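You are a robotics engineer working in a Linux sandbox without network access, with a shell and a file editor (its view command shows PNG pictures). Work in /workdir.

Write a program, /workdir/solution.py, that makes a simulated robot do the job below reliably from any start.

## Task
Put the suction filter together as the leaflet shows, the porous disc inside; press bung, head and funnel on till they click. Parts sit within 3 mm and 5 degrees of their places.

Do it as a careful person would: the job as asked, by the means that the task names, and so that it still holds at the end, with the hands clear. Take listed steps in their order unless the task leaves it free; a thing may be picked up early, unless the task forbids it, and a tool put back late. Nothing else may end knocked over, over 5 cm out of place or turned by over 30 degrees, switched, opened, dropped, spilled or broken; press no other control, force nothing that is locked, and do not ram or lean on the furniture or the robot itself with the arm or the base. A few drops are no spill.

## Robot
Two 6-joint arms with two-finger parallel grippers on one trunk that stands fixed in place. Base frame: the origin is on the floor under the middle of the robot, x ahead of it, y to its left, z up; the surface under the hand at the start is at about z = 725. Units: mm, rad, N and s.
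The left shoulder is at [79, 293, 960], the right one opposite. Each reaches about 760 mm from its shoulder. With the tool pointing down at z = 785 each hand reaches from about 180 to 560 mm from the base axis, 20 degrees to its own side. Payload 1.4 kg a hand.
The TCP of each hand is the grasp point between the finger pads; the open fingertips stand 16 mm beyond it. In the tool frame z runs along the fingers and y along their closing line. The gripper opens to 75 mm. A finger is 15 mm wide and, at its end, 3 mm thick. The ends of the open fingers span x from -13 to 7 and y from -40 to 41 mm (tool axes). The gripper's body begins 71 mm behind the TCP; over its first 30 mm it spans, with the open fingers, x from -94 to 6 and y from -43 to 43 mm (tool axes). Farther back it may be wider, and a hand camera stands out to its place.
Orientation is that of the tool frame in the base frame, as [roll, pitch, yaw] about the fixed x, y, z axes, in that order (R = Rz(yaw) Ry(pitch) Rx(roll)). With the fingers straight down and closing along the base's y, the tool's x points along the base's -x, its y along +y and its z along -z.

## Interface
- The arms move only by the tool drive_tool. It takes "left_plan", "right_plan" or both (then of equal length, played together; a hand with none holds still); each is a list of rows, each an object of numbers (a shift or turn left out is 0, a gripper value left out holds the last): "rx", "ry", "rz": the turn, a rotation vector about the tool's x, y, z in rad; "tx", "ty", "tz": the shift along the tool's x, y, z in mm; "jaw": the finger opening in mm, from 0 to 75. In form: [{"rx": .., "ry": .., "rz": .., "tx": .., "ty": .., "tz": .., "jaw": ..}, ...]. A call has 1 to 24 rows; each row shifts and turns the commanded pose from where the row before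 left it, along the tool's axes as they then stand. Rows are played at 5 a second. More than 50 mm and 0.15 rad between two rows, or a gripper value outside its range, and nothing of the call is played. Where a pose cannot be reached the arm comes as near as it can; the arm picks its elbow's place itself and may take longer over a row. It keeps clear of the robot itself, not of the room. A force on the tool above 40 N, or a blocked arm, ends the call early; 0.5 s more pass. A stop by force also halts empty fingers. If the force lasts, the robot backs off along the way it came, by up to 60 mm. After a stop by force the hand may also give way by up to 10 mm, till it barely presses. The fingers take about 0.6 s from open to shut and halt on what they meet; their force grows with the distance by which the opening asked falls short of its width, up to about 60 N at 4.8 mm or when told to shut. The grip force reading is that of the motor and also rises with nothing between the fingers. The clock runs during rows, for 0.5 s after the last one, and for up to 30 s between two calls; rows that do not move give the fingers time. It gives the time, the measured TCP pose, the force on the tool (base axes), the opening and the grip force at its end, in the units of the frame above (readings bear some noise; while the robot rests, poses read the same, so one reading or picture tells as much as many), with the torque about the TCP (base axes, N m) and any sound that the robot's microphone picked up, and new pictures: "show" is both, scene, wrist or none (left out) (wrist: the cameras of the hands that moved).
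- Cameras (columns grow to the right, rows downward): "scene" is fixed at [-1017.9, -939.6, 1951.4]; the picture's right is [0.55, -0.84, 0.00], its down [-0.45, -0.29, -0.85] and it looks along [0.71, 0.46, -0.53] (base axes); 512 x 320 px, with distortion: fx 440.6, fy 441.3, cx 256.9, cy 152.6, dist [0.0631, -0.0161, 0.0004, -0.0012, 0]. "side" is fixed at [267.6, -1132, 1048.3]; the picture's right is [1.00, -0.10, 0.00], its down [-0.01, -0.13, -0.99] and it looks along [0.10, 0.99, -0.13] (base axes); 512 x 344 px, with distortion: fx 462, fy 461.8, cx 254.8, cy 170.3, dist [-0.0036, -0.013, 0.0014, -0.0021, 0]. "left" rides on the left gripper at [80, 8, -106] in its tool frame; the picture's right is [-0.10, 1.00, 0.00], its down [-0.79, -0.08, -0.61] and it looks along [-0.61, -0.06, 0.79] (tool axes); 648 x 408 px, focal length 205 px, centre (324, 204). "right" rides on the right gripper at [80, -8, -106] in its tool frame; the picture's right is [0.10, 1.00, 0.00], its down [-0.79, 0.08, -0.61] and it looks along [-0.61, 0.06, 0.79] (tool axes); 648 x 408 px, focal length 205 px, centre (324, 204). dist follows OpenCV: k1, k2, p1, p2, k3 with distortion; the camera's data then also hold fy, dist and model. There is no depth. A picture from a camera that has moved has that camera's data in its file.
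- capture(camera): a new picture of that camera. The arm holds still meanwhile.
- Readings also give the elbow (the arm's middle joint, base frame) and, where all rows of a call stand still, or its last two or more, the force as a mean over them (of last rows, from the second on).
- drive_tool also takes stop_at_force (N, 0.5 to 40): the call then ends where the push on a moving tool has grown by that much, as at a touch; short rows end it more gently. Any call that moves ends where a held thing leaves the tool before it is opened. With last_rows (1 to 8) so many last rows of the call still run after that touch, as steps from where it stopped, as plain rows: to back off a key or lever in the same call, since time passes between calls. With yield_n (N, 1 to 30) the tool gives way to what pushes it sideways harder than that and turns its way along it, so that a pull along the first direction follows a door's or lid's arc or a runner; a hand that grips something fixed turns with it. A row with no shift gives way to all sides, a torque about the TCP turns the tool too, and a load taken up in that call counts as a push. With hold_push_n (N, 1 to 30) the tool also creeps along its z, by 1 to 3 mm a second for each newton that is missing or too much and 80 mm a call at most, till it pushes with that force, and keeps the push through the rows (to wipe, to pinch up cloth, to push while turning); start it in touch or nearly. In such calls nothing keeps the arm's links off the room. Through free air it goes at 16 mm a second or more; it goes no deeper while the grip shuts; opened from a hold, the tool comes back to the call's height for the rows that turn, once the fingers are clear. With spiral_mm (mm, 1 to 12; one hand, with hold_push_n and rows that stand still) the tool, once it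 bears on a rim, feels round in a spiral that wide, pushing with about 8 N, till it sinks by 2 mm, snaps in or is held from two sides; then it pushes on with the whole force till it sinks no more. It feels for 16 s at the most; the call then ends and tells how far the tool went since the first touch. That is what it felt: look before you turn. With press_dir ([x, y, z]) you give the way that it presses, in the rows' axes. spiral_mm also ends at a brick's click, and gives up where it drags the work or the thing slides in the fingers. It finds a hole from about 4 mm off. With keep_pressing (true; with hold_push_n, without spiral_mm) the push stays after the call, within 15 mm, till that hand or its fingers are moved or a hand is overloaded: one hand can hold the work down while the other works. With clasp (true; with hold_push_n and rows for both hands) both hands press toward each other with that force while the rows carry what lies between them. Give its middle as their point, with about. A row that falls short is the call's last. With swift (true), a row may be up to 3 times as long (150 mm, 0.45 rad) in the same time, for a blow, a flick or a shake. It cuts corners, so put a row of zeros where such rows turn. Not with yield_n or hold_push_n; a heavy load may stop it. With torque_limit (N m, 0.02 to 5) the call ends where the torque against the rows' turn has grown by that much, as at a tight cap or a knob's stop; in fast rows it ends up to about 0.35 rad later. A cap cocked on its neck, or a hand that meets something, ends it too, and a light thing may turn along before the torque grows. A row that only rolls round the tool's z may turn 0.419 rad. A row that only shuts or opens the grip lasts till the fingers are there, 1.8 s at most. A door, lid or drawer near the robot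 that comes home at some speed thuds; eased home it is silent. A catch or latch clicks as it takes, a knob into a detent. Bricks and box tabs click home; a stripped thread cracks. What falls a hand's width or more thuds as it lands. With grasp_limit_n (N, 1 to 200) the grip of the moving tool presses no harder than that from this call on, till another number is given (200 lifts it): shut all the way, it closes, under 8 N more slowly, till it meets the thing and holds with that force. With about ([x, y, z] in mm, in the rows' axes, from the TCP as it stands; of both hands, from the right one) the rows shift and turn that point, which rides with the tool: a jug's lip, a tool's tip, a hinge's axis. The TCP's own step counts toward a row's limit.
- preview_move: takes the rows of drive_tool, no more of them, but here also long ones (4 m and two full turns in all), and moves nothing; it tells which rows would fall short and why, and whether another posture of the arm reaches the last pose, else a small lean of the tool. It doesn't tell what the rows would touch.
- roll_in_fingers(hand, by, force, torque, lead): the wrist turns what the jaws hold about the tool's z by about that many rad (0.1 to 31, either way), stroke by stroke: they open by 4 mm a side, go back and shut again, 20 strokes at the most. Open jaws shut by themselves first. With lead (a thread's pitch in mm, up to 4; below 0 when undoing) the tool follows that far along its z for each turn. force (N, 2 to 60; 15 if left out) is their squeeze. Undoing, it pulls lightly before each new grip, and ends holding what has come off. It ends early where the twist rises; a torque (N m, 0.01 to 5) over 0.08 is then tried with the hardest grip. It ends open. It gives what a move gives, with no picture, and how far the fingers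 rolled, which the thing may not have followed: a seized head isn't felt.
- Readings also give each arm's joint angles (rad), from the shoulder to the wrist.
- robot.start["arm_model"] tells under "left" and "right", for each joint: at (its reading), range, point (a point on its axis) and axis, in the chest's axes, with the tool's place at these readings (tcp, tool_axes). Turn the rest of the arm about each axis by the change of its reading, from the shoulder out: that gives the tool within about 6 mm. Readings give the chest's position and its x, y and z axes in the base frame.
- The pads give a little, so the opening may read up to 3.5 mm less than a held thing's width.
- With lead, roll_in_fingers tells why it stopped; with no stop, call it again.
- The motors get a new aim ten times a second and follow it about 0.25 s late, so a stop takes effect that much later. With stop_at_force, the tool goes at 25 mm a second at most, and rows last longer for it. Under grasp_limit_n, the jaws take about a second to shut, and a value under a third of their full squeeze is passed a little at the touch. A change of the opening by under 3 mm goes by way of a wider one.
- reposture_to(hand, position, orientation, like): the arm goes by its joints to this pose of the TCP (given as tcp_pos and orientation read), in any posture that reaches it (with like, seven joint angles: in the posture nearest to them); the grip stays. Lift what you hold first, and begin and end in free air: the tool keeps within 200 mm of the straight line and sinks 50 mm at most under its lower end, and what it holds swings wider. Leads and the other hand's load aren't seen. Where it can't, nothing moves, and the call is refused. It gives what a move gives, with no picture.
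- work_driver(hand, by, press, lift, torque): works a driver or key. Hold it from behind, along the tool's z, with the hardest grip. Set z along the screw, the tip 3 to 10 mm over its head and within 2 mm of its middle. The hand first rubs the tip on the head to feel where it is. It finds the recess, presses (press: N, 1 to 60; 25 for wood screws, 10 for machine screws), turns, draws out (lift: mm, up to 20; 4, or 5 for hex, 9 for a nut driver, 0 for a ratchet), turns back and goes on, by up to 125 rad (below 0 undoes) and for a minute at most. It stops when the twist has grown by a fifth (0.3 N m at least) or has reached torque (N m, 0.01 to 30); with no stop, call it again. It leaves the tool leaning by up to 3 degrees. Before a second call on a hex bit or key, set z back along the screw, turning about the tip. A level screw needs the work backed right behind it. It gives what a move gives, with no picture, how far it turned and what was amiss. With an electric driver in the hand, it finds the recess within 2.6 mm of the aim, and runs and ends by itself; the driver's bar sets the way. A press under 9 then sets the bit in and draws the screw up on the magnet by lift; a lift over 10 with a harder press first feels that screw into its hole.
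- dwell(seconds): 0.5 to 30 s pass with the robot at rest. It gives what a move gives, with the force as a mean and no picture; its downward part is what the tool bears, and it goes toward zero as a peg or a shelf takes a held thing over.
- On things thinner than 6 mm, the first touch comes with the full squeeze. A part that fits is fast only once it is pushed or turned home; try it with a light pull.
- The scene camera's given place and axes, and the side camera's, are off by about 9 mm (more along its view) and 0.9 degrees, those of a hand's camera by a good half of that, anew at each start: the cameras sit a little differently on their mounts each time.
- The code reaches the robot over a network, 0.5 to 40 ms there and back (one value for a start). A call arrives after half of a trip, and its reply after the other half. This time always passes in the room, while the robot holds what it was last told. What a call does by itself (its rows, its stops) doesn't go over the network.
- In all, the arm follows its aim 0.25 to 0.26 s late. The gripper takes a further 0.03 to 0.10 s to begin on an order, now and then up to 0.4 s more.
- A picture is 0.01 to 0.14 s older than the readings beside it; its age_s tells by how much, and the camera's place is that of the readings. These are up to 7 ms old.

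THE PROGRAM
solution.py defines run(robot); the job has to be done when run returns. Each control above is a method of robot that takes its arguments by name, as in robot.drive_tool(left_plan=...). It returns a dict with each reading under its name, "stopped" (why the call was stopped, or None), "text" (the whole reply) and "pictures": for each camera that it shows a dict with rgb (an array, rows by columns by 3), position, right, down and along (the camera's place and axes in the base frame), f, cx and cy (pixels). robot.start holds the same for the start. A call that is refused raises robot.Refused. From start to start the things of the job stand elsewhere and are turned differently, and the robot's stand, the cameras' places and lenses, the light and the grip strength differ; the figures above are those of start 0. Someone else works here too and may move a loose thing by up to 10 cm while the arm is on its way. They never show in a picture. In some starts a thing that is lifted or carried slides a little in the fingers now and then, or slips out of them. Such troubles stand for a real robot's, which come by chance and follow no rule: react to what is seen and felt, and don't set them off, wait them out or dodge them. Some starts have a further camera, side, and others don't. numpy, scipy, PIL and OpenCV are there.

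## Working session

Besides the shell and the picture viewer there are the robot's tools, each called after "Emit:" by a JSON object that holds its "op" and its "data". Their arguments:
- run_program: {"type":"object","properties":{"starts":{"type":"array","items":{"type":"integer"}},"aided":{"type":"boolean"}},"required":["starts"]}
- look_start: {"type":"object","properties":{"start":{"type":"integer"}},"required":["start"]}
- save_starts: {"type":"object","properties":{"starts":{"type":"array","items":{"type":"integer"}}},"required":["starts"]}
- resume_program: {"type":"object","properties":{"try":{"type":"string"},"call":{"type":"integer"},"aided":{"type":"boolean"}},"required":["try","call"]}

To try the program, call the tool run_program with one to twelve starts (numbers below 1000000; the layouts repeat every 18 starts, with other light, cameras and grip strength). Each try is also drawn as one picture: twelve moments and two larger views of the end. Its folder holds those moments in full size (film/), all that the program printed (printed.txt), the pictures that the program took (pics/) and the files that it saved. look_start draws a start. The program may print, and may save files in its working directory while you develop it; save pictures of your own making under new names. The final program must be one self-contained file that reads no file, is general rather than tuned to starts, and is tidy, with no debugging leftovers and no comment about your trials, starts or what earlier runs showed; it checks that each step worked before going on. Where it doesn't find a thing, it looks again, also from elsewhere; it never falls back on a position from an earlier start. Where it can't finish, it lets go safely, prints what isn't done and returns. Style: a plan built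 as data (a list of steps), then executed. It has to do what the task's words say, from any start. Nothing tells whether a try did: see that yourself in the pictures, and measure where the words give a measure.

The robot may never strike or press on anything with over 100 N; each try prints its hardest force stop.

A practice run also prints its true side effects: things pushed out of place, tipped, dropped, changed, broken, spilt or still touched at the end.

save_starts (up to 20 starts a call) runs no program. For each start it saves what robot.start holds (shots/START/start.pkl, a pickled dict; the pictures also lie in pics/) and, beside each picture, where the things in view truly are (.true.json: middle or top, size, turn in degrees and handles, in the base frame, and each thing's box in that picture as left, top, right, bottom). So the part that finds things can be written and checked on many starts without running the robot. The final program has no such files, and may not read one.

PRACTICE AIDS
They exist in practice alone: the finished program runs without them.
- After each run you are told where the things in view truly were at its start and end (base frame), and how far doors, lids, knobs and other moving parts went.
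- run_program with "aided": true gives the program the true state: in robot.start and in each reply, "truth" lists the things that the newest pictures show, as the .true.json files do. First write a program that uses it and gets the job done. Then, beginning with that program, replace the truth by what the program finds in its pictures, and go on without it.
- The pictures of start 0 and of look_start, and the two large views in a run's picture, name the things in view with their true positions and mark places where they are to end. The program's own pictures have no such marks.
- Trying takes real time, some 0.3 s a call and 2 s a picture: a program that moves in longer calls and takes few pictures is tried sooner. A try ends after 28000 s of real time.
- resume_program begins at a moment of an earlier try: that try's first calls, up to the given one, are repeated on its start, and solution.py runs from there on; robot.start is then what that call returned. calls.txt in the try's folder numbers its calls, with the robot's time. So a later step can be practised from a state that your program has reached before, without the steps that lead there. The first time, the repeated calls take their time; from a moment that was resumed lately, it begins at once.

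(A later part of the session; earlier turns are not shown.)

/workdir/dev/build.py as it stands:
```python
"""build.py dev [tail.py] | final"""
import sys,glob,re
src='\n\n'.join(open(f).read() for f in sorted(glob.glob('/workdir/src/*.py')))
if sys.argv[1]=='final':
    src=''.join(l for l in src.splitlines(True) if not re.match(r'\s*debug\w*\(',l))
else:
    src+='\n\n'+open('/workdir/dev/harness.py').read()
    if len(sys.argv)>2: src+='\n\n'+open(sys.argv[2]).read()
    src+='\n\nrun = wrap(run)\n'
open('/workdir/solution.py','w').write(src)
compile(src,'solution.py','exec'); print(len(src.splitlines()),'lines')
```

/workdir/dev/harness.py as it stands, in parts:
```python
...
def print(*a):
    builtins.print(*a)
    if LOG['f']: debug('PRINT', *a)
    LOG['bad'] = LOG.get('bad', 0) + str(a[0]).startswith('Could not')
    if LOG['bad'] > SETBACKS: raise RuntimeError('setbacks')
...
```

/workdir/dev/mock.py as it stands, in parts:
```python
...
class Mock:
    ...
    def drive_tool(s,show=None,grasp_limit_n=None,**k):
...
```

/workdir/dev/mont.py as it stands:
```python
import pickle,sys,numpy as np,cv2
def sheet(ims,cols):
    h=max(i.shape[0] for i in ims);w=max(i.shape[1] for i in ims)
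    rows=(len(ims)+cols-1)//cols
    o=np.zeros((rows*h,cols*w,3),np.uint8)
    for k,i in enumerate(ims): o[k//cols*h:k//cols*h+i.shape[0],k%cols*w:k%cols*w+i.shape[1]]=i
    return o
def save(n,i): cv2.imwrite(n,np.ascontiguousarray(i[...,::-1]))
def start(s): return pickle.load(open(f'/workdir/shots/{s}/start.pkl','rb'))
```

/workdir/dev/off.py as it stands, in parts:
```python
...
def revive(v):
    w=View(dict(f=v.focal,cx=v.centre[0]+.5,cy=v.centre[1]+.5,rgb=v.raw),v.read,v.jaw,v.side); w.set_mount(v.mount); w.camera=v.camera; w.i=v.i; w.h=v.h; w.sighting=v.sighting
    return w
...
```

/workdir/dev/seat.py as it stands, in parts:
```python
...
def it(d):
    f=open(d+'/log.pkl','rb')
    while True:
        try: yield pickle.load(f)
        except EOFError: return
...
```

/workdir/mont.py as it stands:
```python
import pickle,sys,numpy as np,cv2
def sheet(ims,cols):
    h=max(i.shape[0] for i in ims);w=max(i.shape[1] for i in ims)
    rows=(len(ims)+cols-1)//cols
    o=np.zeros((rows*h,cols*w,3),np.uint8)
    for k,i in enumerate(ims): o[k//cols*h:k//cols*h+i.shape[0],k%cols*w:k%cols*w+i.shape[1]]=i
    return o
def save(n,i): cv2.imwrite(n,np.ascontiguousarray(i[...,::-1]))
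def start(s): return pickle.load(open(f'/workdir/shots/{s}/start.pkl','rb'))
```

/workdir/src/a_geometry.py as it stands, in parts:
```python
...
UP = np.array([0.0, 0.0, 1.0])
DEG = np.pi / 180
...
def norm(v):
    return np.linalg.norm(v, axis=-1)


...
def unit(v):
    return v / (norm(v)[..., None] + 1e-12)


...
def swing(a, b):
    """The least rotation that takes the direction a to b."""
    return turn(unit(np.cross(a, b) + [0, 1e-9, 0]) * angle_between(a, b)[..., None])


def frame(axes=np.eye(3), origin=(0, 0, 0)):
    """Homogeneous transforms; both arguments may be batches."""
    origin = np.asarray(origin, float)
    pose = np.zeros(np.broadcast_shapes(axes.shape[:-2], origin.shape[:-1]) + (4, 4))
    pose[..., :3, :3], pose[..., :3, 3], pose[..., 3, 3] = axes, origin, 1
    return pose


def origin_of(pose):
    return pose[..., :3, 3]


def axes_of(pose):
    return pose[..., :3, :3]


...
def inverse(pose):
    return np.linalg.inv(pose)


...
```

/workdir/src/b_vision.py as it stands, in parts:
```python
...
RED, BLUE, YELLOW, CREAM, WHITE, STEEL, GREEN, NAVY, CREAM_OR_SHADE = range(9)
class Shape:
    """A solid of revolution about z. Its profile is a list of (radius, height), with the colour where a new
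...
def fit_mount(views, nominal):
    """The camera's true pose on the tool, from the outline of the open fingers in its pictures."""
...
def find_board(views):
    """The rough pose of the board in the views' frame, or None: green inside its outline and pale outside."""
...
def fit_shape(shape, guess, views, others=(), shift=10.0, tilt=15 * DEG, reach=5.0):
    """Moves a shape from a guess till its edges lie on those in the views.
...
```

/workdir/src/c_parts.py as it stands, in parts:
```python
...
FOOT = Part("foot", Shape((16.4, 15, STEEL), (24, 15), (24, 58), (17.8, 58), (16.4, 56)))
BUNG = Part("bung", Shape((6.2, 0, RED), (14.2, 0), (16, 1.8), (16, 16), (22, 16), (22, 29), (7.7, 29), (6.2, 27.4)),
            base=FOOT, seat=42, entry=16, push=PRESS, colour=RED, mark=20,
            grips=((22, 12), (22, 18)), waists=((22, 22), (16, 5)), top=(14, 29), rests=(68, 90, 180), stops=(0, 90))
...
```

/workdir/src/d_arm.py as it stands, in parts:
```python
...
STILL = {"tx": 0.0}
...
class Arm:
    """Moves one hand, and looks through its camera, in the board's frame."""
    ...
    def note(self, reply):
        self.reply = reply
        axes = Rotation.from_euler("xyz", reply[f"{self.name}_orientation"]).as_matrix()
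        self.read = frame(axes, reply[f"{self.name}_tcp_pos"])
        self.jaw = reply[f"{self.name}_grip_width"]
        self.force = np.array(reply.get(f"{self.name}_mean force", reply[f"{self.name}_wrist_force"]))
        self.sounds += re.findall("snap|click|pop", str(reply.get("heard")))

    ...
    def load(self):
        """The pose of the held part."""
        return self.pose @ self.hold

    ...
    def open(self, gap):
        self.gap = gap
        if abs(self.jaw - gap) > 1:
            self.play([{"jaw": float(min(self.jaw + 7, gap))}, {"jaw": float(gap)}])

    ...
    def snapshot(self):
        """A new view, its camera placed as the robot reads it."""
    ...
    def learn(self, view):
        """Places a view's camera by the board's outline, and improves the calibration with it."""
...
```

View /workdir/v/a.png

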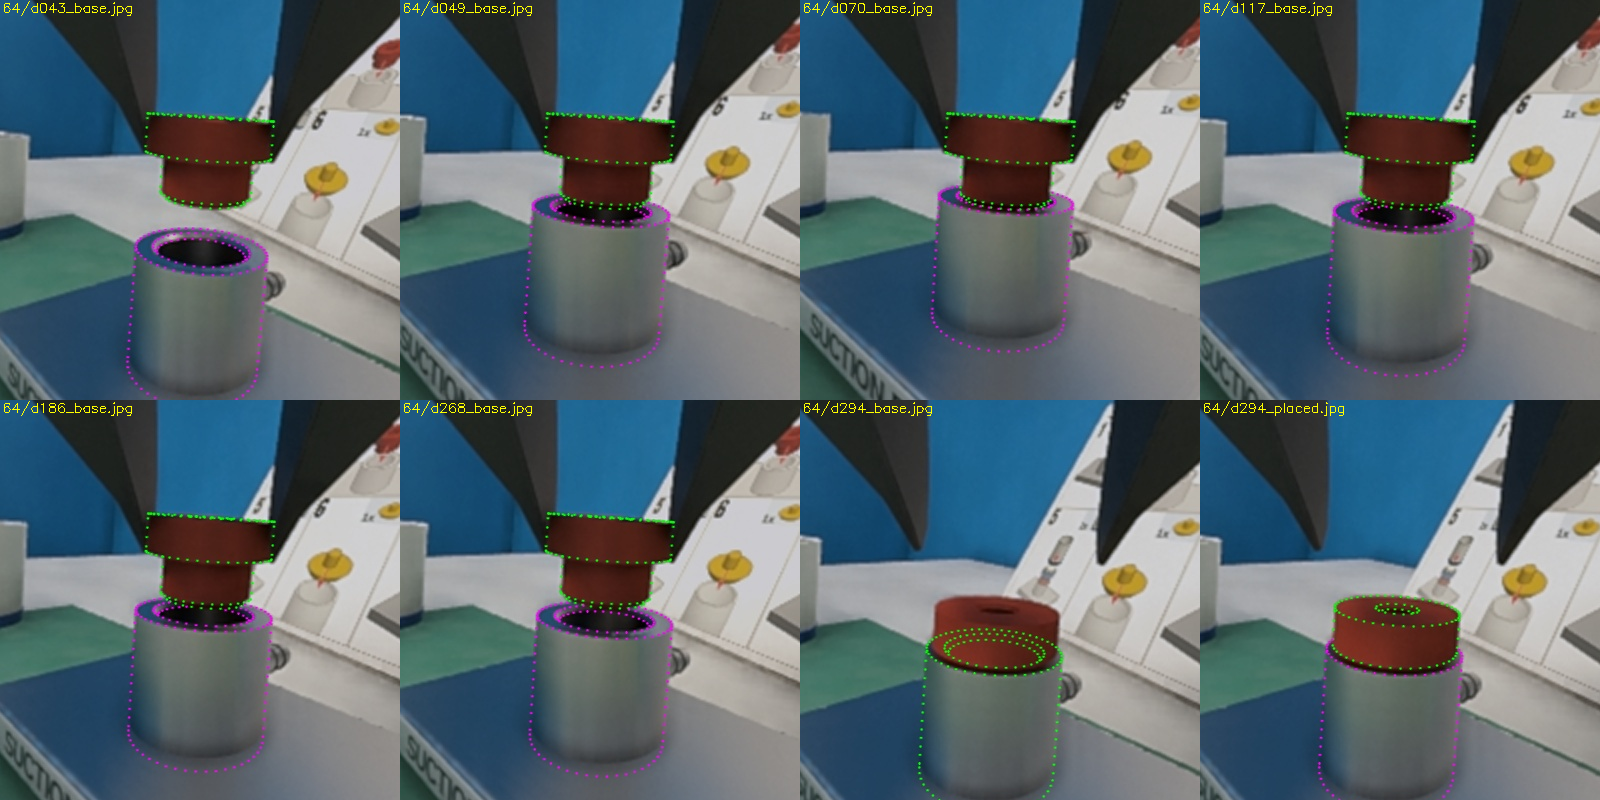

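```bash
cd /workdir && cat dev/bias2.py; ls runs/028_start64/film | head -20; cat src/b_vision.py | sed -n 1,400p
```

```text
from off import *
import re as RE
from seat import it
def cached(run):
    fn=f'/tmp/hv_{run}.pkl'
    if not os.path.exists(fn):
        txt=open(f'../runs/{run}/out.txt').read(); base={int(m[1]) for m in RE.finditer(r'\[(\d+) \d+s\] base ',txt)}
        idx={int(m[1]):(m[2],np.array(m[3].split(),float),np.array(m[4].split(),float)) for m in RE.finditer(r'\[(\d+) \d+s\] held ([a-z]+) \[(.*?)\] tilt \S+ \[(.*?)\]',txt) if int(m[1]) in base}
        out=[]; cnt=Counter()
        class R: pass
        for i,(n,k,r) in enumerate(it('../runs/'+run)):
            if i==0:
                R.start=r; Arm.play=lambda *a,**k:None; arms={h:Arm(R,h,[]) for h in ('left','right')}; first={h:a.snapshot() for h,a in arms.items()}; board=find_board(list(first.values()))
                for h,a in arms.items(): a.mount=fit_mount([first[h]],a.nominal_mount); a.calibration.base=inverse(board); a.learn(first[h])
                continue
            for h,a in arms.items():
                if h in r['pictures']:
                    a.note(r); v=a.learn(a.snapshot()); v.i=i; v.h=h
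                    if i in idx and cnt[idx[i][0]]<3: cnt[idx[i][0]]+=1; v.rgb=v.colours=v.cover=None; out.append((idx[i],v,{t['name']:t for t in r['truth']}))
        pickle.dump(out,open(fn,'wb'))
    return [(n,revive(v),T) for n,v,T in pickle.load(open(fn,'rb'))]
ORDER=[FOOT,BUNG,HEAD,DISC,FUNNEL,LID]
if __name__=='__main__':
  rows={}
  for run in sys.argv[1:]:
    for (name,mid,ax),v,T in cached(run):
        if NAMES[name] not in T or 'filter set board' not in T: continue
        k=[p.name for p in ORDER].index(name); part=ORDER[k]; P={p:p.place for p in ORDER[:k]}
        a=unit(np.r_[ax*DEG,1]); g=frame(swing(UP,a),mid-a*part.shape.height/2)
        for _ in range(2): g=fit_shape(part.shape,g,[v],shift=1.0,tilt=3*DEG,reach=3)
        b=fit_shape(part.base.shape,part.base.place,[v],[(p.shape,q) for p,q in P.items() if p is not part.base]+[(part.shape,g)],shift=(1,1,.01 if k==1 else .5),tilt=.005*DEG,reach=3)
        f=unit((axes_of(v.tool)@[-80,0,116])*[1,1,0]); s=np.cross(UP,f)*v.side; M=np.array([f,s,UP])
        tb=np.array([25,0,37.]) if k==1 or NAMES[part.base.name] not in T else tpos(T,part.base.name)
        rows.setdefault(name,{}).setdefault(run,[]).append(np.r_[M@(part.shape.middle(g)-tpos(T,name)),(M@axis_of(g))[:2]/DEG,(M@(part.base.shape.middle(b)-tb))[:2]])
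  for name,R in rows.items():
    per=np.array([np.mean(x,0) for x in R.values()]); print(name,len(per),'held f s z, tilt f s, base f s',per.mean(0),'rel',(per[:,:2]-per[:,5:]).mean(0),'sd',(per[:,:2]-per[:,5:]).std(0))
00_0s.png
01_25s.png
02_79s.png
03_107s.png
04_164s.png
05_209s.png
06_297s.png
07_374s.png
08_512s.png
09_637s.png
10_829s.png
11_910s.png
# ------------------------------------------------------------------------------------------------ shapes

RED, BLUE, YELLOW, CREAM, WHITE, STEEL, GREEN, NAVY, CREAM_OR_SHADE = range(9)


class Shape:
    """A solid of revolution about z. Its profile is a list of (radius, height), with the colour where a new
    one begins, that runs outward along the underside, up the outside and back inward."""

    def __init__(self, *profile):
        self.corners = np.array([corner[:2] for corner in profile], float)
        self.colours = np.zeros(len(profile), int)
        for index, corner in enumerate(profile):
            if len(corner) > 2:
                self.colours[index:] = corner[2]
        self.runs = np.roll(self.corners, -1, 0) - self.corners
        self.normals = unit(self.runs[:, ::-1] * [1, -1])
        self.radius, self.height = self.corners.max(0)
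        rings = [(r, z, a) for r, z in self.corners if r > 0
                 for a in np.linspace(0, 2 * np.pi, max(14, int(2 * r)), endpoint=False)]
        r, z, a = np.array(rings).T
        self.rims = np.c_[r * np.cos(a), r * np.sin(a), z]
        self.rim_tangents = np.c_[-np.sin(a), np.cos(a), 0 * a]

    def middle(self, pose):
        return origin_of(pose) + axis_of(pose) * self.height / 2

    def contour(self, eye):
        """Points and tangents of the rims, and of the outline of the walls as seen from the eye."""
        points, tangents = [self.rims], [self.rim_tangents]
        for corner, run, normal in zip(self.corners, self.runs, self.normals):
            if normal[0] < 0.3 or norm(run) < 3:
                continue
            cosine = (dot(normal, corner) - normal[1] * eye[2]) / (normal[0] * norm(eye[:2]))
            if abs(cosine) >= 1:
                continue
            count = int(norm(run) / 3)
            places = corner + run * (np.arange(count)[:, None] + 0.5) / count + 0.02 * normal
            for angle in np.arctan2(eye[1], eye[0]) + np.arccos(cosine) * np.array([-1, 1]):
                plane = np.array([[np.cos(angle), np.sin(angle), 0], UP])
                points.append(places @ plane)
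                tangents.append(np.tile(unit(run) @ plane, (count, 1)))
        return np.vstack(points), np.vstack(tangents)

    def cast(self, eye, rays):
        """How far unit rays from the eye run till they meet the shape, and the colour there (-1: none)."""
        across, along = self.normals.T
        level = dot(self.normals, self.corners) - along * eye[2]
        a = across ** 2 * (1 - rays[:, 2:] ** 2) - (along * rays[:, 2:]) ** 2 + 1e-15
        b = across ** 2 * (rays[:, :2] @ eye[:2])[:, None] + level * along * rays[:, 2:]
        c = across ** 2 * dot(eye[:2], eye[:2]) - level ** 2
        root = np.sqrt(np.maximum(b * b - a * c, 0))
        ranges = np.stack([-b - root, -b + root]) / a
        x, y, z = (eye[k] + ranges * rays[:, k:k + 1] for k in range(3))
        r, z = np.hypot(x, y) - self.corners[:, 0], z - self.corners[:, 1]
        share = (r * self.runs[:, 0] + z * self.runs[:, 1]) / dot(self.runs, self.runs)
        met = (abs(r * across + z * along) < 0.005) & (share >= 0) & (share <= 1) & (ranges > 0)
        ranges = np.where(met, ranges, np.inf).min(0)
        nearest = ranges.min(1)
        return nearest, np.where(np.isfinite(nearest), self.colours[ranges.argmin(1)], -1)

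    def distance(self, pose, points):
        """Signed distance from the cylinders that the outer walls enclose."""
        local = (points - origin_of(pose)) @ axes_of(pose)
        flat = np.stack([np.hypot(local[..., 0], local[..., 1]), local[..., 2]], -1)
        return np.min([box_distance(flat, [0, z + rise / 2], [r + max(flare, 0), rise / 2])
                       for (r, z), (flare, rise) in zip(self.corners, self.runs) if rise > 0], 0)

    def resting(self, middles, axis):
        """Poses with that axis in which the shape touches the ground, its middle over the given places."""
        poses = frame(swing(UP, axis), middles * [1, 1, 0] - axis * self.height / 2)
        rims = carry(poses, self.rims[::2] * [0.94, 0.94, 1])
        return shifted(poses, (ground_height(rims) - rims[..., 2]).max(-1)[..., None] * UP)


# ---------------------------------------------------------------------------------------------- pictures

# Outlines of the left hand's open fingers as its camera sees them, in tool axes; the right hand mirrors them.
FINGER_OUTLINES = (
    np.array([[-21.4, 60.1, -68.6], [3.7, 62.0, -67.3], [5.1, 60.9, -49.7], [5.8, 44.7, -12.7], [5.0, 40.2, 15.4],
              [4.6, 37.4, 15.9], [-7.4, 37.4, 12.6], [-59.9, 40.1, -48.9]]),
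    np.array([[-52.8, -39.5, -39.1], [-7.3, -37.6, 15.0], [5.9, -38.0, 16.3], [4.8, -40.9, 14.5], [5.3, -45.2, -11.5],
              [5.3, -63.0, -53.6], [5.2, -63.1, -61.5], [-55.4, -62.5, -61.9]]))
WIDE_OPEN = 75.0


def ramp(value, low, high):
    return np.clip((value - low) / (high - low), 0, 1)


def sample(image, pixels):
    """The image at pixel places (..., 2), interpolated."""
    places = pixels.reshape(-1, pixels.shape[-2], 2).astype(np.float32)
    values = cv2.remap(image, places, None, cv2.INTER_LINEAR, borderMode=cv2.BORDER_REPLICATE)
    return values.reshape(pixels.shape[:-1] + image.shape[2:])


def peak_near(values, index):
    """For each row, where the parabola through the values around the index peaks."""
    index = np.clip(index, 1, values.shape[1] - 2)
    low, top, high = (values[np.arange(len(values)), index + k] for k in (-1, 0, 1))
    return index + np.clip((low - high) / (2 * np.minimum(low - 2 * top + high, -1e-6)), -1, 1)


def likeness(rgb):
    """How well white-balanced pixels fit each colour, from 0 to 1; the colours make a new first axis."""
    r, g, b = np.log(np.moveaxis(rgb, -1, 0) + 4)
    warm, cool = r - g, b - g
    light = ramp(g, 3.3, 3.9)
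    cream = ramp(-cool - 0.3 * warm, 0.0, 0.09) * ramp(cool, -0.55, -0.4) * ramp(-abs(warm), -0.38, -0.22) * light
    blue = ramp(cool, 0.1, 0.32) * ramp(-warm, 0.1, 0.3)
    return np.stack([
        ramp(warm, 0.27, 0.6) * ramp(cool, -0.6, -0.35),
        blue,
        ramp(-cool, 0.45, 0.85) * ramp(warm, -0.25, -0.05) * ramp(-warm, -0.7, -0.5),
        cream,
        ramp(-abs(cool), -0.3, -0.15) * ramp(-abs(warm), -0.45, -0.25) * light,
        np.ones_like(light),
        ramp(-warm, 0.2, 0.35) * ramp(-cool, 0.05, 0.15),
        ramp(cool, 0.05, 0.2) * ramp(-warm, 0.05, 0.2),
        0.6 * cream + 0.4 * (1 - blue)])


class View:
    """A hand camera's picture, white-balanced on the table, with the camera's pose in the board's frame."""

    def __init__(self, picture, read, jaw, side):
        self.read, self.jaw, self.side = read, jaw, side
        self.focal, self.centre = picture["f"], np.array([picture["cx"], picture["cy"]]) - 0.5
        self.raw = picture["rgb"]
        rgb = self.raw.astype(np.float32)
        small = cv2.resize(rgb, None, fx=0.25, fy=0.25, interpolation=cv2.INTER_AREA).reshape(-1, 3)
        pale = small[small.min(1) > 0.6 * small.max(1)]
        pale = pale[pale.mean(1) >= 0.6 * np.percentile(pale.mean(1), 97)]
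        cast = np.median(pale / pale.mean(1, keepdims=True), 0)
        self.rgb = (rgb / cast * 200 / np.percentile(pale.mean(1), 70)).astype(np.float32)
        self.size = np.array(rgb.shape[1::-1])
        self.colours = likeness(cv2.GaussianBlur(self.rgb, (0, 0), 0.8))
        self.camera = self.mount = self.sighting = self.cover = None

    @property
    def tool(self):
        return self.camera @ inverse(self.mount)

    def project(self, points, camera=None):
        camera = self.camera if camera is None else camera
        local = (points - origin_of(camera)) @ axes_of(camera)
        return self.centre + self.focal * local[..., :2] / np.maximum(local[..., 2:], 1)

    def rays(self, pixels):
        return unit(np.c_[(pixels - self.centre) / self.focal, np.ones(len(pixels))]) @ axes_of(self.camera).T

    def frames(self, pixels):
        return ((pixels > 4) & (pixels < self.size - 5)).all(-1)

    def edge(self, points, tangents, camera=None):
        """Where points of an edge show, the edge's normals there, and how a shift moves them along those."""
        pixels = self.project(points, camera)
        normals = unit(self.project(points + 0.05 * tangents, camera) - pixels)[:, ::-1] * [-1, 1]
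        moved = self.project(points[:, None] + 0.01 * np.eye(3), camera) - pixels[:, None]
        return pixels, normals, dot(moved, normals[:, None]) / 0.01

    def finger_outlines(self):
        return [(outline + [0, sign * (self.jaw - WIDE_OPEN) / 2, 0]) * [1, self.side, 1]
                for outline, sign in zip(FINGER_OUTLINES, (1, -1))]

    def set_mount(self, mount):
        """Sets the camera's pose on the tool and marks what the fingers (1) and the hand's body (2) cover."""
        self.mount = mount
        self.cover = np.zeros(self.size[::-1], np.uint8)
        near, far = self.finger_outlines()
        body = np.array([[-45, 75, -200], [-45, 52, -68], [-45, -52, -68], [-45, -75, -200]])
        slide = np.array([[0, 20, -90], [0, 20, -60], [0, -34, -60], [0, -34, -90]]) + [0, self.jaw / 2, 0]
        for outline, mark in ((near, 1), (np.vstack([far, far[0] - [20, 0, 25]]), 1), (body, 2),
                              (slide * [1, self.side, 1], 2)):
            polygon = [self.project(outline, mount).round().astype(np.int32)]
            cv2.fillPoly(self.cover, polygon, mark)
            cv2.polylines(self.cover, polygon, True, mark, 5)

    def shows(self, points):
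        """Whether points lie in the picture, not hidden by the hand."""
        pixels = self.project(points)
        column, row = np.moveaxis(np.clip(pixels.round(), 0, self.size - 1).astype(int), -1, 0)
        local = (points - origin_of(self.tool)) @ axes_of(self.tool)
        before_fingers = (abs(local[..., 1]) < self.jaw / 2 + 1.5) | (local[..., 0] > 6) & (local[..., 2] < 16)
        return self.frames(pixels) & (self.cover[row, column] <= before_fingers)


def fit_mount(views, nominal):
    """The camera's true pose on the tool, from the outline of the open fingers in its pictures."""
    view = views[0]
    image = np.mean([each.raw for each in views], 0).max(2).astype(np.float32)
    points, tangents = [], []
    for outline in view.finger_outlines():
        for start, end in zip(outline, outline[1:]):
            count = max(1, int(norm(view.project(end, nominal) - view.project(start, nominal)) / 5))
            points += list(start + (end - start) * np.arange(1, count + 1)[:, None] / (count + 1))
            tangents += [unit(end - start) * view.side] * count
    points, tangents = np.array(points), np.array(tangents)

    normals = view.edge(points, tangents, nominal)[1]
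    shifts = np.mgrid[-14:15:1.5, -14:15:1.5, -24:25:2].reshape(3, -1).T @ axes_of(nominal).T
    pixels = view.project(points - shifts[:, None], nominal)
    smooth = np.log(np.clip(cv2.GaussianBlur(image, (0, 0), 1.5), 40, 130))
    contrast = (sample(smooth, pixels + 3 * normals) - sample(smooth, pixels - 3 * normals)).sum(1)
    mount = shifted(nominal, shifts[contrast.argmax()])

    prior = np.diag(np.r_[[0.3 * DEG] * 3, [6.0] * 3] ** -2)
    for reach in (4, 3, 2, 2, 1.5):
        pixels, normals, slopes = view.edge(points, tangents, mount)
        steps = np.arange(-reach - 1, reach + 1.1, 0.5)
        profile = sample(image, pixels[:, None] + normals[:, None] * steps[:, None])
        rise = profile[:, 4:] + profile[:, 3:-1] - profile[:, 1:-3] - profile[:, :-4]
        misses = peak_near(rise, rise.argmax(1)) / 2 - reach
        weights = ramp(rise.max(1), 15, 55) / (1 + (4 * misses / reach) ** 2) / 0.5 ** 2
        rows = -np.c_[np.cross(points - origin_of(mount), slopes), slopes]
        mount = nudged(mount, np.linalg.solve((rows.T * weights) @ rows + prior,
                                              (rows.T * weights) @ misses + prior @ change_between(mount, nominal)))
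    return mount


def board_outline(eye):
    """Points, tangents and outward directions along the board's outline as it is seen from the eye."""
    sides = []
    for outward in np.array([[1.0, 0, 0], [0, 1, 0], [-1, 0, 0], [0, -1, 0]]):
        tangent = np.cross(UP, outward)
        middle = outward * np.r_[BOARD_HALF, 0]
        middle[2] = BOARD_TOP * (dot(eye - middle, outward) < 0)
        half = abs(tangent[:2]) @ BOARD_HALF
        sides += [(middle + along * tangent, tangent, outward) for along in np.arange(5 - half, half - 4, 5)]
    return np.array(sides).transpose(1, 0, 2)


def find_board(views):
    """The rough pose of the board in the views' frame, or None: green inside its outline and pale outside."""
    points, _, outward = (values[::4] for values in board_outline(500 * UP))
    inner = np.vstack([points - 18 * outward, points[::2] * 0.7])
    places = np.mgrid[250:700:10, -350:351:10, TABLE_Z:TABLE_Z + 1].reshape(3, -1).T
    best, board = 0.25, None
    for heading in np.arange(-30, 31, 5) * DEG:
        poses = frame(turn(heading * UP), places)
        shares = []
        for colour, ring in ((GREEN, inner), (WHITE, points + 18 * outward)):
            seen = [(view, view.project(carry(poses, ring))) for view in views]
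            shares.append(np.mean([sample(view.colours[colour], pixels) * view.frames(pixels)
                                   for view, pixels in seen], (0, 2)))
        score = shares[0] * shares[1]
        if score.max() > best:
            best, board = score.max(), poses[score.argmax()]
    return board


def sight_board(view, camera, covariance):
    """Matches the board's outline, starting from a guess of the camera's pose.

    Gives (pose, rows, targets), which says that rows @ change = targets, within 1, for the change from
    that pose to the true one; or None where too little of the outline shows."""
    guess, prior = camera, np.linalg.inv(covariance)
    for share in (1, 0.5, 0.2, 0.05, 0):
        points, tangents, _ = board_outline(origin_of(camera))
        pixels, normals, slopes = view.edge(points, tangents, camera)
        rows = -np.c_[np.cross(points - origin_of(camera), slopes), slopes]
        framed = view.frames(pixels)
        if framed.sum() < 15:
            return None
        reach = np.ceil(2 + share * min(40, 3 * np.sqrt(dot(rows @ covariance, rows)[framed].max())))
        steps = np.arange(-reach - 4, reach + 4.1, 0.5)
        profile = sample(view.rgb, pixels[:, None] + normals[:, None] * steps[:, None])
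        red, like = profile[..., 0] ** 2 / 200, likeness(profile)
        rise = red[:, 10:-6] + red[:, 9:-7] - red[:, 7:-9] - red[:, 6:-10]
        merit = rise * (like[GREEN, :, :-16] > 0.3) * (like[WHITE, :, 16:] > 0.7) * (red[:, 16:] > 32)
        found = framed & (merit.max(1) > 20)
        if found.sum() < 15:
            return None
        rows, misses = rows[found], (peak_near(rise, merit.argmax(1)) / 2 - reach)[found]
        change = np.zeros(6)
        for scale in reach * np.array([1, 0.5, 0.25, 0.15, 0.15]):
            weights = 1 / (1 + ((misses - rows @ change) / scale) ** 2) / max(0.8, reach / 4) ** 2
            change = np.linalg.solve((rows.T * weights) @ rows + prior,
                                     (rows.T * weights) @ misses + prior @ change_between(camera, guess))
        camera = nudged(camera, change)
    reduced = np.linalg.qr(np.c_[rows, misses - rows @ change] * np.sqrt(weights)[:, None], mode="r")
    return camera, reduced[:6, :6], reduced[:6, 6]


def blend_sighting(guess, covariance, sighting):
    """The most likely camera pose, given a guess and what the board's outline says."""
    if sighting is None:
        return guess
    camera, rows, targets = sighting
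    prior = np.linalg.inv(covariance)
    return nudged(camera, np.linalg.solve(rows.T @ rows + prior,
                                          rows.T @ targets + prior @ change_between(camera, guess)))


class Outline:
    """The edges of a shape that show in a view, with the colours that belong on their two sides."""

    def __init__(self, view, shape, pose, others=()):
        self.view = view
        eye = origin_of(view.camera)
        local_eye = (eye - origin_of(pose)) @ axes_of(pose)
        points, tangents = shape.contour(local_eye)
        facing = shape.cast(local_eye, unit(points - local_eye))[0] > norm(points - local_eye) - 0.7
        self.count = facing.sum()
        points, tangents = carry(pose, points[facing]), tangents[facing] @ axes_of(pose).T
        clear = view.shows(points)
        for other, place in others:
            if other.distance(place, np.linspace(eye, shape.middle(pose), 15)).min() < 60:
                ranges = other.cast((eye - origin_of(place)) @ axes_of(place), unit(points - eye) @ axes_of(place))[0]
                clear &= ranges > norm(points - eye) - 2
        self.points = points[clear]
        self.pixels, self.normals, self.slopes = view.edge(self.points, tangents[clear])
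        beside = np.vstack([self.pixels - 1.5 * self.normals, self.pixels + 1.5 * self.normals])
        self.sides = shape.cast(local_eye, view.rays(beside) @ axes_of(pose))[1].reshape(2, -1)
        self.inner = self.sides[0] == self.sides[1]
        self.scale = view.focal / max(30, dot(shape.middle(pose) - eye, axis_of(view.camera)))

    def colour_fit(self, pixels, gap):
        """How well the colours at that gap on both sides fit, were the edges at these pixels (..., n, 2)."""
        own = np.maximum(self.sides.max(0), 0)
        width, height = self.view.size
        stacked = self.view.colours.reshape(-1, width)
        stands_out = np.select([(own <= YELLOW) | (own == NAVY), own == CREAM], [0.8, 0.3], 0)
        fit = 1
        for side, sign in zip(self.sides, (-1, 1)):
            depth = gap + 0.8 * ((side >= 0) & ~self.inner)[:, None]
            places = np.clip(pixels + sign * depth * self.normals, 0, self.view.size - 1)
            colour = np.select([side < 0, side == CREAM], [own, CREAM_OR_SHADE], side)
            like = sample(stacked, places + colour[:, None] * [0, height])
            fit = fit * np.where(side < 0, 1 - stands_out * like, like)
        return fit

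    def support(self, shifts, slack):
        """How much of the outline the picture bears out, give or take the slack, for each shift of the shape;
        and how much it could."""
        if len(self.points) < 8:
            return np.zeros(len(shifts)), 0.0
        gap = max(1.5, slack * self.scale)
        pixels = self.view.project(self.points + shifts[:, None])
        low, high = (sample(self.view.rgb, pixels + sign * gap * self.normals) for sign in (-1, 1))
        contrast = norm(high - low) / (norm(high + low) / 2 + 60)
        weights = np.where(self.inner, 0.5, 1.0) / self.count
        return (ramp(contrast, 0.02, 0.14) * self.colour_fit(pixels, gap)) @ weights, weights.sum()

    def match(self, reach):
        """How far along their normals the edges are found (px, up to reach), and how much each find counts."""
        steps = np.arange(-np.ceil(reach) - 1, np.ceil(reach) + 1.1, 0.5)
        pixels = self.pixels + self.normals * steps[:, None, None]
        along = self.normals[:, ::-1] * [1, -1]
        profile = sum(sample(self.view.rgb, pixels + k * along) for k in (-1.3, 0, 1.3)) / 3
        rise = norm(profile[4:] + profile[3:-1] - profile[1:-3] - profile[:-4]).T
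        strength = rise / (norm(profile[2:-2]).T + 60)
        peaks = (rise >= np.roll(rise, 1, 1)) & (rise >= np.roll(rise, -1, 1))
        peaks[:, [0, -1]] = False
        worth = peaks * strength / (strength + 0.15) * ramp(strength, 0.02, 0.06) * self.colour_fit(pixels[2:-2], 2).T
        best = (worth * np.exp(-0.5 * (steps[2:-2] / reach) ** 2)).argmax(1)
        return steps[2] + peak_near(rise, best) / 2, worth[np.arange(len(best)), best]


def support(shape, pose, views, others=(), shifts=np.zeros((1, 3)), slack=0.8):
    """From 0 to 1, how well the views bear out that the shape is at the pose, for each shift of it."""
    shares = [Outline(view, shape, pose, others).support(shifts, slack) for view in views]
    found = sum((share[0] for share in shares), np.zeros(len(shifts)))
    return found / max(sum(share[1] for share in shares), 0.35)


def fit_shape(shape, guess, views, others=(), shift=10.0, tilt=15 * DEG, reach=5.0):
    """Moves a shape from a guess till its edges lie on those in the views.

    shift (mm, one figure or one for each axis) and tilt tell how far off the guess may be."""
    centred = shifted(guess, axis_of(guess) * shape.height / 2)
    lowered = inverse(centred) @ guess
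    prior = np.diag(np.r_[[tilt] * 3, np.ones(3) * shift] ** -2.0)
    pose = centred
    for span in reach * np.array([1, 1, 0.7, 0.5, 0.3, 0, 0]):
        rows, misses, worth, scales = [], [], [], []
        for view in views:
            outline = Outline(view, shape, pose @ lowered, others)
            if len(outline.points) < 8:
                continue
            pixels = max(2.0, span * outline.scale)
            miss, weight = outline.match(pixels)
            rows.append(np.c_[np.cross(outline.points - origin_of(pose), outline.slopes), outline.slopes])
            misses.append(miss)
            worth.append(weight)
            scales.append(np.full(len(miss), pixels))
        if not rows:
            break
        rows, misses, worth, scales = map(np.concatenate, (rows, misses, worth, scales))
        change = np.zeros(6)
        for share in (1, 0.5, 0.25, 0.2):
            weights = worth / (1 + ((misses - rows @ change) / (share * scales)) ** 2) / (0.3 * scales) ** 2
            change = np.linalg.solve((rows.T * weights) @ rows + prior,
                                     (rows.T * weights) @ misses + prior @ change_between(pose, centred))
        pose = nudged(pose, change)
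    return pose @ lowered
```

```bash
cd /workdir/dev && cat off.py | head -40; cat > foot.py <<'EOF'
from off import *
import re as RE, glob
from seat import it
def cached(run):
    fn=f'/tmp/fv_{run}.pkl'
    if not os.path.exists(fn):
        txt=open(f'../runs/{run}/out.txt').read(); base={int(m[1]) for m in RE.finditer(r'\[(\d+) \d+s\] base foot',txt)}
        idx={int(m[1]):(np.array(m[2].split(),float),np.array(m[3].split(),float)) for m in RE.finditer(r'\[(\d+) \d+s\] held bung \[(.*?)\] tilt \S+ \[(.*?)\]',txt) if int(m[1]) in base}
        out=[]
        class R: pass
        for i,(n,k,r) in enumerate(it('../runs/'+run)):
            if i==0:
                R.start=r; Arm.play=lambda *a,**k:None; arms={h:Arm(R,h,[]) for h in ('left','right')}; first={h:a.snapshot() for h,a in arms.items()}; board=find_board(list(first.values()))
                for h,a in arms.items(): a.mount=fit_mount([first[h]],a.nominal_mount); a.calibration.base=inverse(board); a.learn(first[h])
                continue
            for h,a in arms.items():
                if h in (r.get('pictures') or {}):
                    a.note(r); v=a.learn(a.snapshot()); v.i=i; v.h=h
                    if i in idx: v.rgb=v.colours=v.cover=None; out.append((idx[i],v))
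            if len(out)>=3: break
        pickle.dump(out,open(fn,'wb'))
    return [(n,revive(v)) for n,v in pickle.load(open(fn,'rb'))]
RUNS=[os.path.basename(r) for r in sorted(glob.glob('../runs/02[2478]_*'))]
def held(mid,ax,v):
    a=unit(np.r_[ax*DEG,1]); g=frame(swing(UP,a),mid-a*BUNG.shape.height/2)
    for _ in range(2): g=fit_shape(BUNG.shape,g,[v],shift=1.0,tilt=3*DEG,reach=3)
    return g
if __name__=='__main__':
  for run in RUNS:
    R=[]
    for (mid,ax),v in cached(run):
        g=held(mid,ax,v)
        f=unit((axes_of(v.tool)@[-80,0,116])*[1,1,0]); s=np.cross(UP,f)*v.side; M=np.array([f,s,UP])
        e=origin_of(v.camera)-[25,0,66]
        R.append(np.r_[np.arctan2(e[2],norm(e[:2]))/DEG,*[M@origin_of(fit_shape(FOOT.shape,FOOT.place,[v],[(BUNG.shape,g)],shift=(1,1,z),tilt=.005*DEG,reach=3)-FOOT.place) for z in (.01,1)]])
    print(run,np.mean(R,0))
EOF
timeout 550 python foot.py
```

```text
import os; os.environ['OMP_NUM_THREADS']='1'; os.environ['OPENBLAS_NUM_THREADS']='1'
import glob,pickle,json,time,sys
from mont import *
from base import load
for f in sorted(glob.glob('/workdir/src/*.py')): exec(compile(open(f).read(),f,'exec'))
np.set_printoptions(suppress=True,linewidth=200,precision=2)
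def rd(r,h): return frame(Rotation.from_euler('xyz',r[h+'_orientation']).as_matrix(),r[h+'_tcp_pos'])
def camof(p): return frame(turn(rotvec_of(np.array([p['right'],p['down'],p['along']]).T)),p['position'])
def calibrate(L,nm=6,verbose=False):
    st=L[0][2]; V={'left':[],'right':[]}; nom={h:inverse(rd(st,h))@camof(st['pictures'][h]) for h in V}
    for i,(n,k,r) in enumerate(L):
        for h in V:
            if h in r['pictures'] and h+'_tcp_pos' in r:
                v=View(r['pictures'][h],frame(axes_of(camof(r['pictures'][h])@inverse(nom[h])),r[h+'_tcp_pos']),r[h+'_grip_width'],1 if h=='left' else -1); v.i=i; v.h=h; v.truth=r.get('truth'); V[h].append(v)
    for h in V: V[h][0].camera=V[h][0].read@nom[h]
    board=find_board([V[h][0] for h in V]); C={}
    for h in V:
        m=fit_mount(V[h][:nm],nom[h]); c=C[h]=Calibration(Chain(st['arm_model'][h],st['chest position'])); c.base=inverse(board)
        for v in V[h]:
            v.set_mount(m); g,cov=c.predict(v.read,m); v.sighting=sight_board(v,g,cov)
            if v.sighting: c.learn(v.read,m,v.sighting)
            v.first=g
        for v in V[h]:
            g=c.predict(v.read,m)[0]; v.camera=blend_sighting(g,c.JITTER,v.sighting)
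            if verbose: print(h,v.i,v.sighting is not None,change_between(v.first,v.camera)/np.r_[[DEG]*3,1,1,1],change_between(g,v.camera)/np.r_[[DEG]*3,1,1,1])
    return V,C,board
def draw(v,items,size=300,half=50):
    c=items[0][0].middle(items[0][1]); u=v.project(c); w=half*v.focal/max(40,dot(c-origin_of(v.camera),axis_of(v.camera))); s=size/2/w
    A=np.array([[-s,0,size/2+s*u[0]],[0,-s,size/2+s*u[1]]]); im=cv2.warpAffine(np.clip(v.rgb,0,255).astype(np.uint8),A,(size,size),flags=cv2.INTER_CUBIC)
    for k,(sh,p) in enumerate(items):
        o=Outline(v,sh,p,[x for j,x in enumerate(items) if j!=k])
        for q in o.pixels@A[:,:2].T+A[:,2]: cv2.circle(im,tuple((q*16).round().astype(int)),12,[(0,255,0),(255,0,255),(0,255,255)][min(k,2)],-1,cv2.LINE_AA,4)
    return im
NAMES={'bung':'rubber bung','head':'filter head','disc':'porous disc','funnel':'filter funnel','lid':'funnel lid','foot':'suction foot'}
def revive(v):
    w=View(dict(f=v.focal,cx=v.centre[0]+.5,cy=v.centre[1]+.5,rgb=v.raw),v.read,v.jaw,v.side); w.set_mount(v.mount); w.camera=v.camera; w.i=v.i; w.h=v.h; w.sighting=v.sighting
    return w
def tpos(T,name):
    b=T['filter set board']['centre']; return np.array(T[NAMES[name]]['centre'])-[b[0],b[1],725]
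VERBOSE=[0]
022_start10 [76.66  0.02 -0.16 -0.    0.02 -0.17 -0.03]
022_start11 [41.37  0.44  0.08  0.   -0.31  0.08  0.84]
022_start3 [45.61  0.66  0.74  0.   -0.06  0.71  0.89]
022_start7 [33.33  1.46 -0.5   0.    1.05 -0.49  0.33]
024_start0 [44.63  0.88 -0.3   0.    0.77 -0.29  0.13]
024_start1 [44.53  0.66 -0.39  0.    0.25 -0.37  0.54]
024_start12 [49.33  0.68  0.42 -0.    0.69  0.42 -0.01]
024_start14 [40.31  0.79 -0.27  0.   -0.08 -0.17  0.99]
024_start15 [41.91  0.85 -0.21  0.    0.05 -0.19  0.93]
024_start17 [16.48  2.63 -0.64  0.    1.23 -0.63  0.54]
024_start20 [42.2   1.11 -0.25  0.    0.92 -0.25  0.23]
024_start4 [47.45  0.45  0.33  0.   -0.13  0.31  0.84]
024_start8 [51.33  0.49 -0.03  0.    0.28  0.01  0.41]
024_start9 [46.74  0.47 -0.2   0.    0.03 -0.17  0.6 ]
027_start44 [47.84  0.46  0.06  0.    0.15  0.08  0.49]
027_start47 [17.66  0.94 -0.3   0.    0.33 -0.26  0.25]
027_start50 [40.43  0.82 -0.17  0.   -0.01 -0.05  0.9 ]
027_start53 [21.07  3.81 -1.11  0.    2.28 -0.95  0.72]
027_start54 [45.53  0.71 -0.21  0.    0.37 -0.2   0.44]
027_start57 [41.83  0.28  0.87  0.   -0.52  0.85  0.9 ]
028_start55 [45.85  0.65 -0.07  0.    0.46 -0.08  0.25]
028_start56 [39.14 -0.05  0.61  0.   -1.06  0.63  1.08]
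028_start58 [45.25  0.43  0.29  0.   -0.33  0.3   1.01]
028_start59 [36.02  0.97 -0.44  0.    0.54 -0.42  0.39]
028_start60 [31.39  1.27 -0.6   0.    0.14 -0.6   0.84]
028_start61 [13.31  2.75 -1.41  0.    0.73 -1.25  0.77]
028_start63 [46.55  0.41  0.38  0.    0.17  0.4   0.37]
028_start64 [16.19  2.01 -0.    0.    0.78  0.09  0.42]
028_start66 [48.52  0.58  0.18  0.    0.42  0.19  0.25]
028_start67 [42.51  0.61  0.28  0.    0.46  0.29  0.2 ]
028_start69 [41.65  0.93 -0.36  0.    0.12 -0.33  0.92]
028_start70 [37.18  0.53 -0.16  0.   -0.15 -0.09  0.65]
```

```bash
cd /workdir/dev && timeout 570 python bias2.py $(cd ../runs; ls -d 022* 024*)
```

```text
bung 14 held f s z, tilt f s, base f s [ 0.53 -0.26  0.5   0.22  0.17  0.83 -0.1 ] rel [-0.3  -0.16] sd [0.35 0.15]
head 14 held f s z, tilt f s, base f s [ 0.19 -0.14  0.59  0.17  0.1   0.27  0.03] rel [-0.08 -0.17] sd [0.47 0.2 ]
disc 14 held f s z, tilt f s, base f s [ 0.49 -0.01 -0.11  0.23 -0.34  0.52 -0.08] rel [-0.03  0.07] sd [0.63 0.26]
funnel 14 held f s z, tilt f s, base f s [ 0.25 -0.21  0.03  0.11  0.01  0.43 -0.16] rel [-0.18 -0.06] sd [0.54 0.31]
lid 14 held f s z, tilt f s, base f s [-0.16 -0.28 -0.1  -0.19 -0.01  0.02 -0.29] rel [-0.19  0.01] sd [0.62 0.26]
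```

```bash
cd /workdir/dev && cat > foot2.py <<'EOF'
from foot import *
S={'a':Shape((16.4, 15, STEEL), (24, 15), (24, 58.6), (17.8, 58.6), (16.4, 56.6)),
   'b':Shape((16.4, 17, STEEL), (24, 17), (24, 58.6), (17.8, 58.6), (16.4, 56.6)),
   'c':Shape((16.4, 19, STEEL), (24, 19), (24, 58.6), (17.8, 58.6), (16.4, 56.6)),
   'd':Shape((16.4, 15, STEEL), (24, 15), (24, 58.9), (17.8, 58.9), (16.4, 56.9))}
A=[]
for run in RUNS:
    R=[]
    for (mid,ax),v in cached(run):
        g=held(mid,ax,v)
        f=unit((axes_of(v.tool)@[-80,0,116])*[1,1,0]); s=np.cross(UP,f)*v.side; M=np.array([f,UP])
        e=origin_of(v.camera)-[25,0,66]
        R.append(np.r_[np.arctan2(e[2],norm(e[:2]))/DEG,*[M@origin_of(fit_shape(sh,FOOT.place,[v],[(BUNG.shape,g)],shift=(1,1,.5),tilt=.005*DEG,reach=3)-FOOT.place) for sh in S.values()]])
    A.append(np.mean(R,0))
    if A[-1][0]<32: print(run,A[-1])
A=np.array(A); print(A[A[:,0]>32].mean(0),A[A[:,0]>32].std(0),sep='\n')
EOF
timeout 550 python foot2.py
```

```text
024_start17 [16.48  1.1  -0.03  1.04 -0.01  1.99 -0.22  0.92 -0.28]
027_start47 [17.66  0.31 -0.32  0.3  -0.32  1.25 -0.54  0.18 -0.58]
027_start53 [21.07  2.25  0.14  2.3   0.12  2.71 -0.    2.15 -0.12]
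028_start60 [31.39  0.19  0.21  0.02  0.29  0.71 -0.02  0.07  0.  ]
028_start61 [13.31  0.79  0.16  0.8   0.16  1.55  0.03  0.68 -0.11]
028_start64 [16.19  0.61 -0.12  0.6  -0.12  1.4  -0.3   0.44 -0.37]
[44.76  0.1   0.06  0.15  0.04  0.39 -0.09 -0.01 -0.08]
[7.61 0.36 0.17 0.35 0.16 0.38 0.15 0.35 0.16]
```

```bash
cd /workdir && cat > dev/x_truth.py <<'EOF'
def run(robot):
    r=robot.drive_tool(right_plan=[STILL]*2,left_plan=[STILL]*2,show='both')
    for t in r['truth']: print({k:v for k,v in t.items() if k!='box'})
EOF
python dev/build.py dev dev/x_truth.py; sed -n 290,297p runs/028_start64/calls.txt | cut -c1-100
```

```text
1804 lines
290 592.4 s drive_tool
291 594.5 s drive_tool
292 595.9 s drive_tool
293 598.0 s drive_tool
294 599.0 s drive_tool
295 599.3 s preview_move
296 604.0 s drive_tool
297 604.1 s preview_move
```

Emit:
{"op": "resume_program", "data": {"try": "028_start64", "call": 294, "aided": true}}

```text
start 64: the program ran to its end; ended at 600 s after 1 calls; force stops 0; side effects: none; picture: runs/029_start64/film.png
truly, at the start (base frame, mm): porous disc middle [389.0, 355.0, 735.0], turned 149.0 degrees; funnel lid middle [431.0, -41.0, 747.0], turned 69.0 degrees; rubber bung middle [336.0, 224.0, 744.0], turned 102.0 degrees; filter head middle [331.0, -156.0, 753.0], turned -64.0 degrees; filter funnel middle [511.0, 324.0, 770.0], turned 106.0 degrees; suction foot middle [507.0, 90.0, 762.0], turned -90.0 degrees; filter set board middle [480.0, 90.0, 743.0], turned -90.0 degrees
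truly, at the end (base frame, mm): porous disc middle [391.0, 358.0, 735.0], turned 151.0 degrees; funnel lid middle [434.0, -39.0, 747.0], turned 69.0 degrees; rubber bung middle [509.0, 93.0, 791.0], turned 4.0 degrees; filter head middle [331.0, -156.0, 753.0], turned -64.0 degrees; filter funnel middle [513.0, 326.0, 770.0], turned 107.0 degrees; suction foot middle [510.0, 93.0, 762.0], turned -90.0 degrees; filter set board middle [483.0, 92.0, 743.0], turned -90.0 degrees; suction filter leaflet middle [780.0, 92.0, 858.0], turned -107.0 degrees
{'name': 'porous disc', 'centre': [391.0, 358.0, 735.0], 'size': [40.0, 40.0, 12.0], 'yaw': 151.0, 'tilt': 14, 'foot_top_z': [723.0, 748.0]}
{'name': 'funnel lid', 'centre': [434.0, -39.0, 747.0], 'size': [58.0, 58.0, 28.0], 'yaw': 69.0, 'tilt': 0, 'foot_top_z': [733.0, 761.0]}
{'name': 'rubber bung', 'centre': [509.0, 93.0, 791.0], 'size': [44.0, 42.0, 29.0], 'yaw': 4.0, 'tilt': 0, 'foot_top_z': [776.0, 805.0]}
{'name': 'filter head', 'centre': [331.0, -156.0, 753.0], 'size': [56.0, 56.0, 56.0], 'yaw': -64.0, 'tilt': 0, 'foot_top_z': [725.0, 781.0]}
{'name': 'filter funnel', 'centre': [513.0, 326.0, 770.0], 'size': [56.0, 56.0, 75.0], 'yaw': 107.0, 'tilt': 0, 'foot_top_z': [733.0, 808.0]}
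{'name': 'suction foot', 'centre': [510.0, 93.0, 762.0], 'size': [140.0, 104.0, 58.0], 'yaw': -90.0, 'tilt': 0, 'foot_top_z': [733.0, 791.0]}
{'name': 'filter set board', 'centre': [483.0, 92.0, 743.0], 'size': [500.0, 230.0, 36.0], 'yaw': -90.0, 'tilt': 0, 'foot_top_z': [725.0, 761.0]}
{'name': 'suction filter leaflet', 'centre': [780.0, 92.0, 858.0], 'size': [420.0, 193.0, 265.0], 'yaw': -107.0, 'tilt': 0, 'foot_top_z': [725.0, 990.0]}
```

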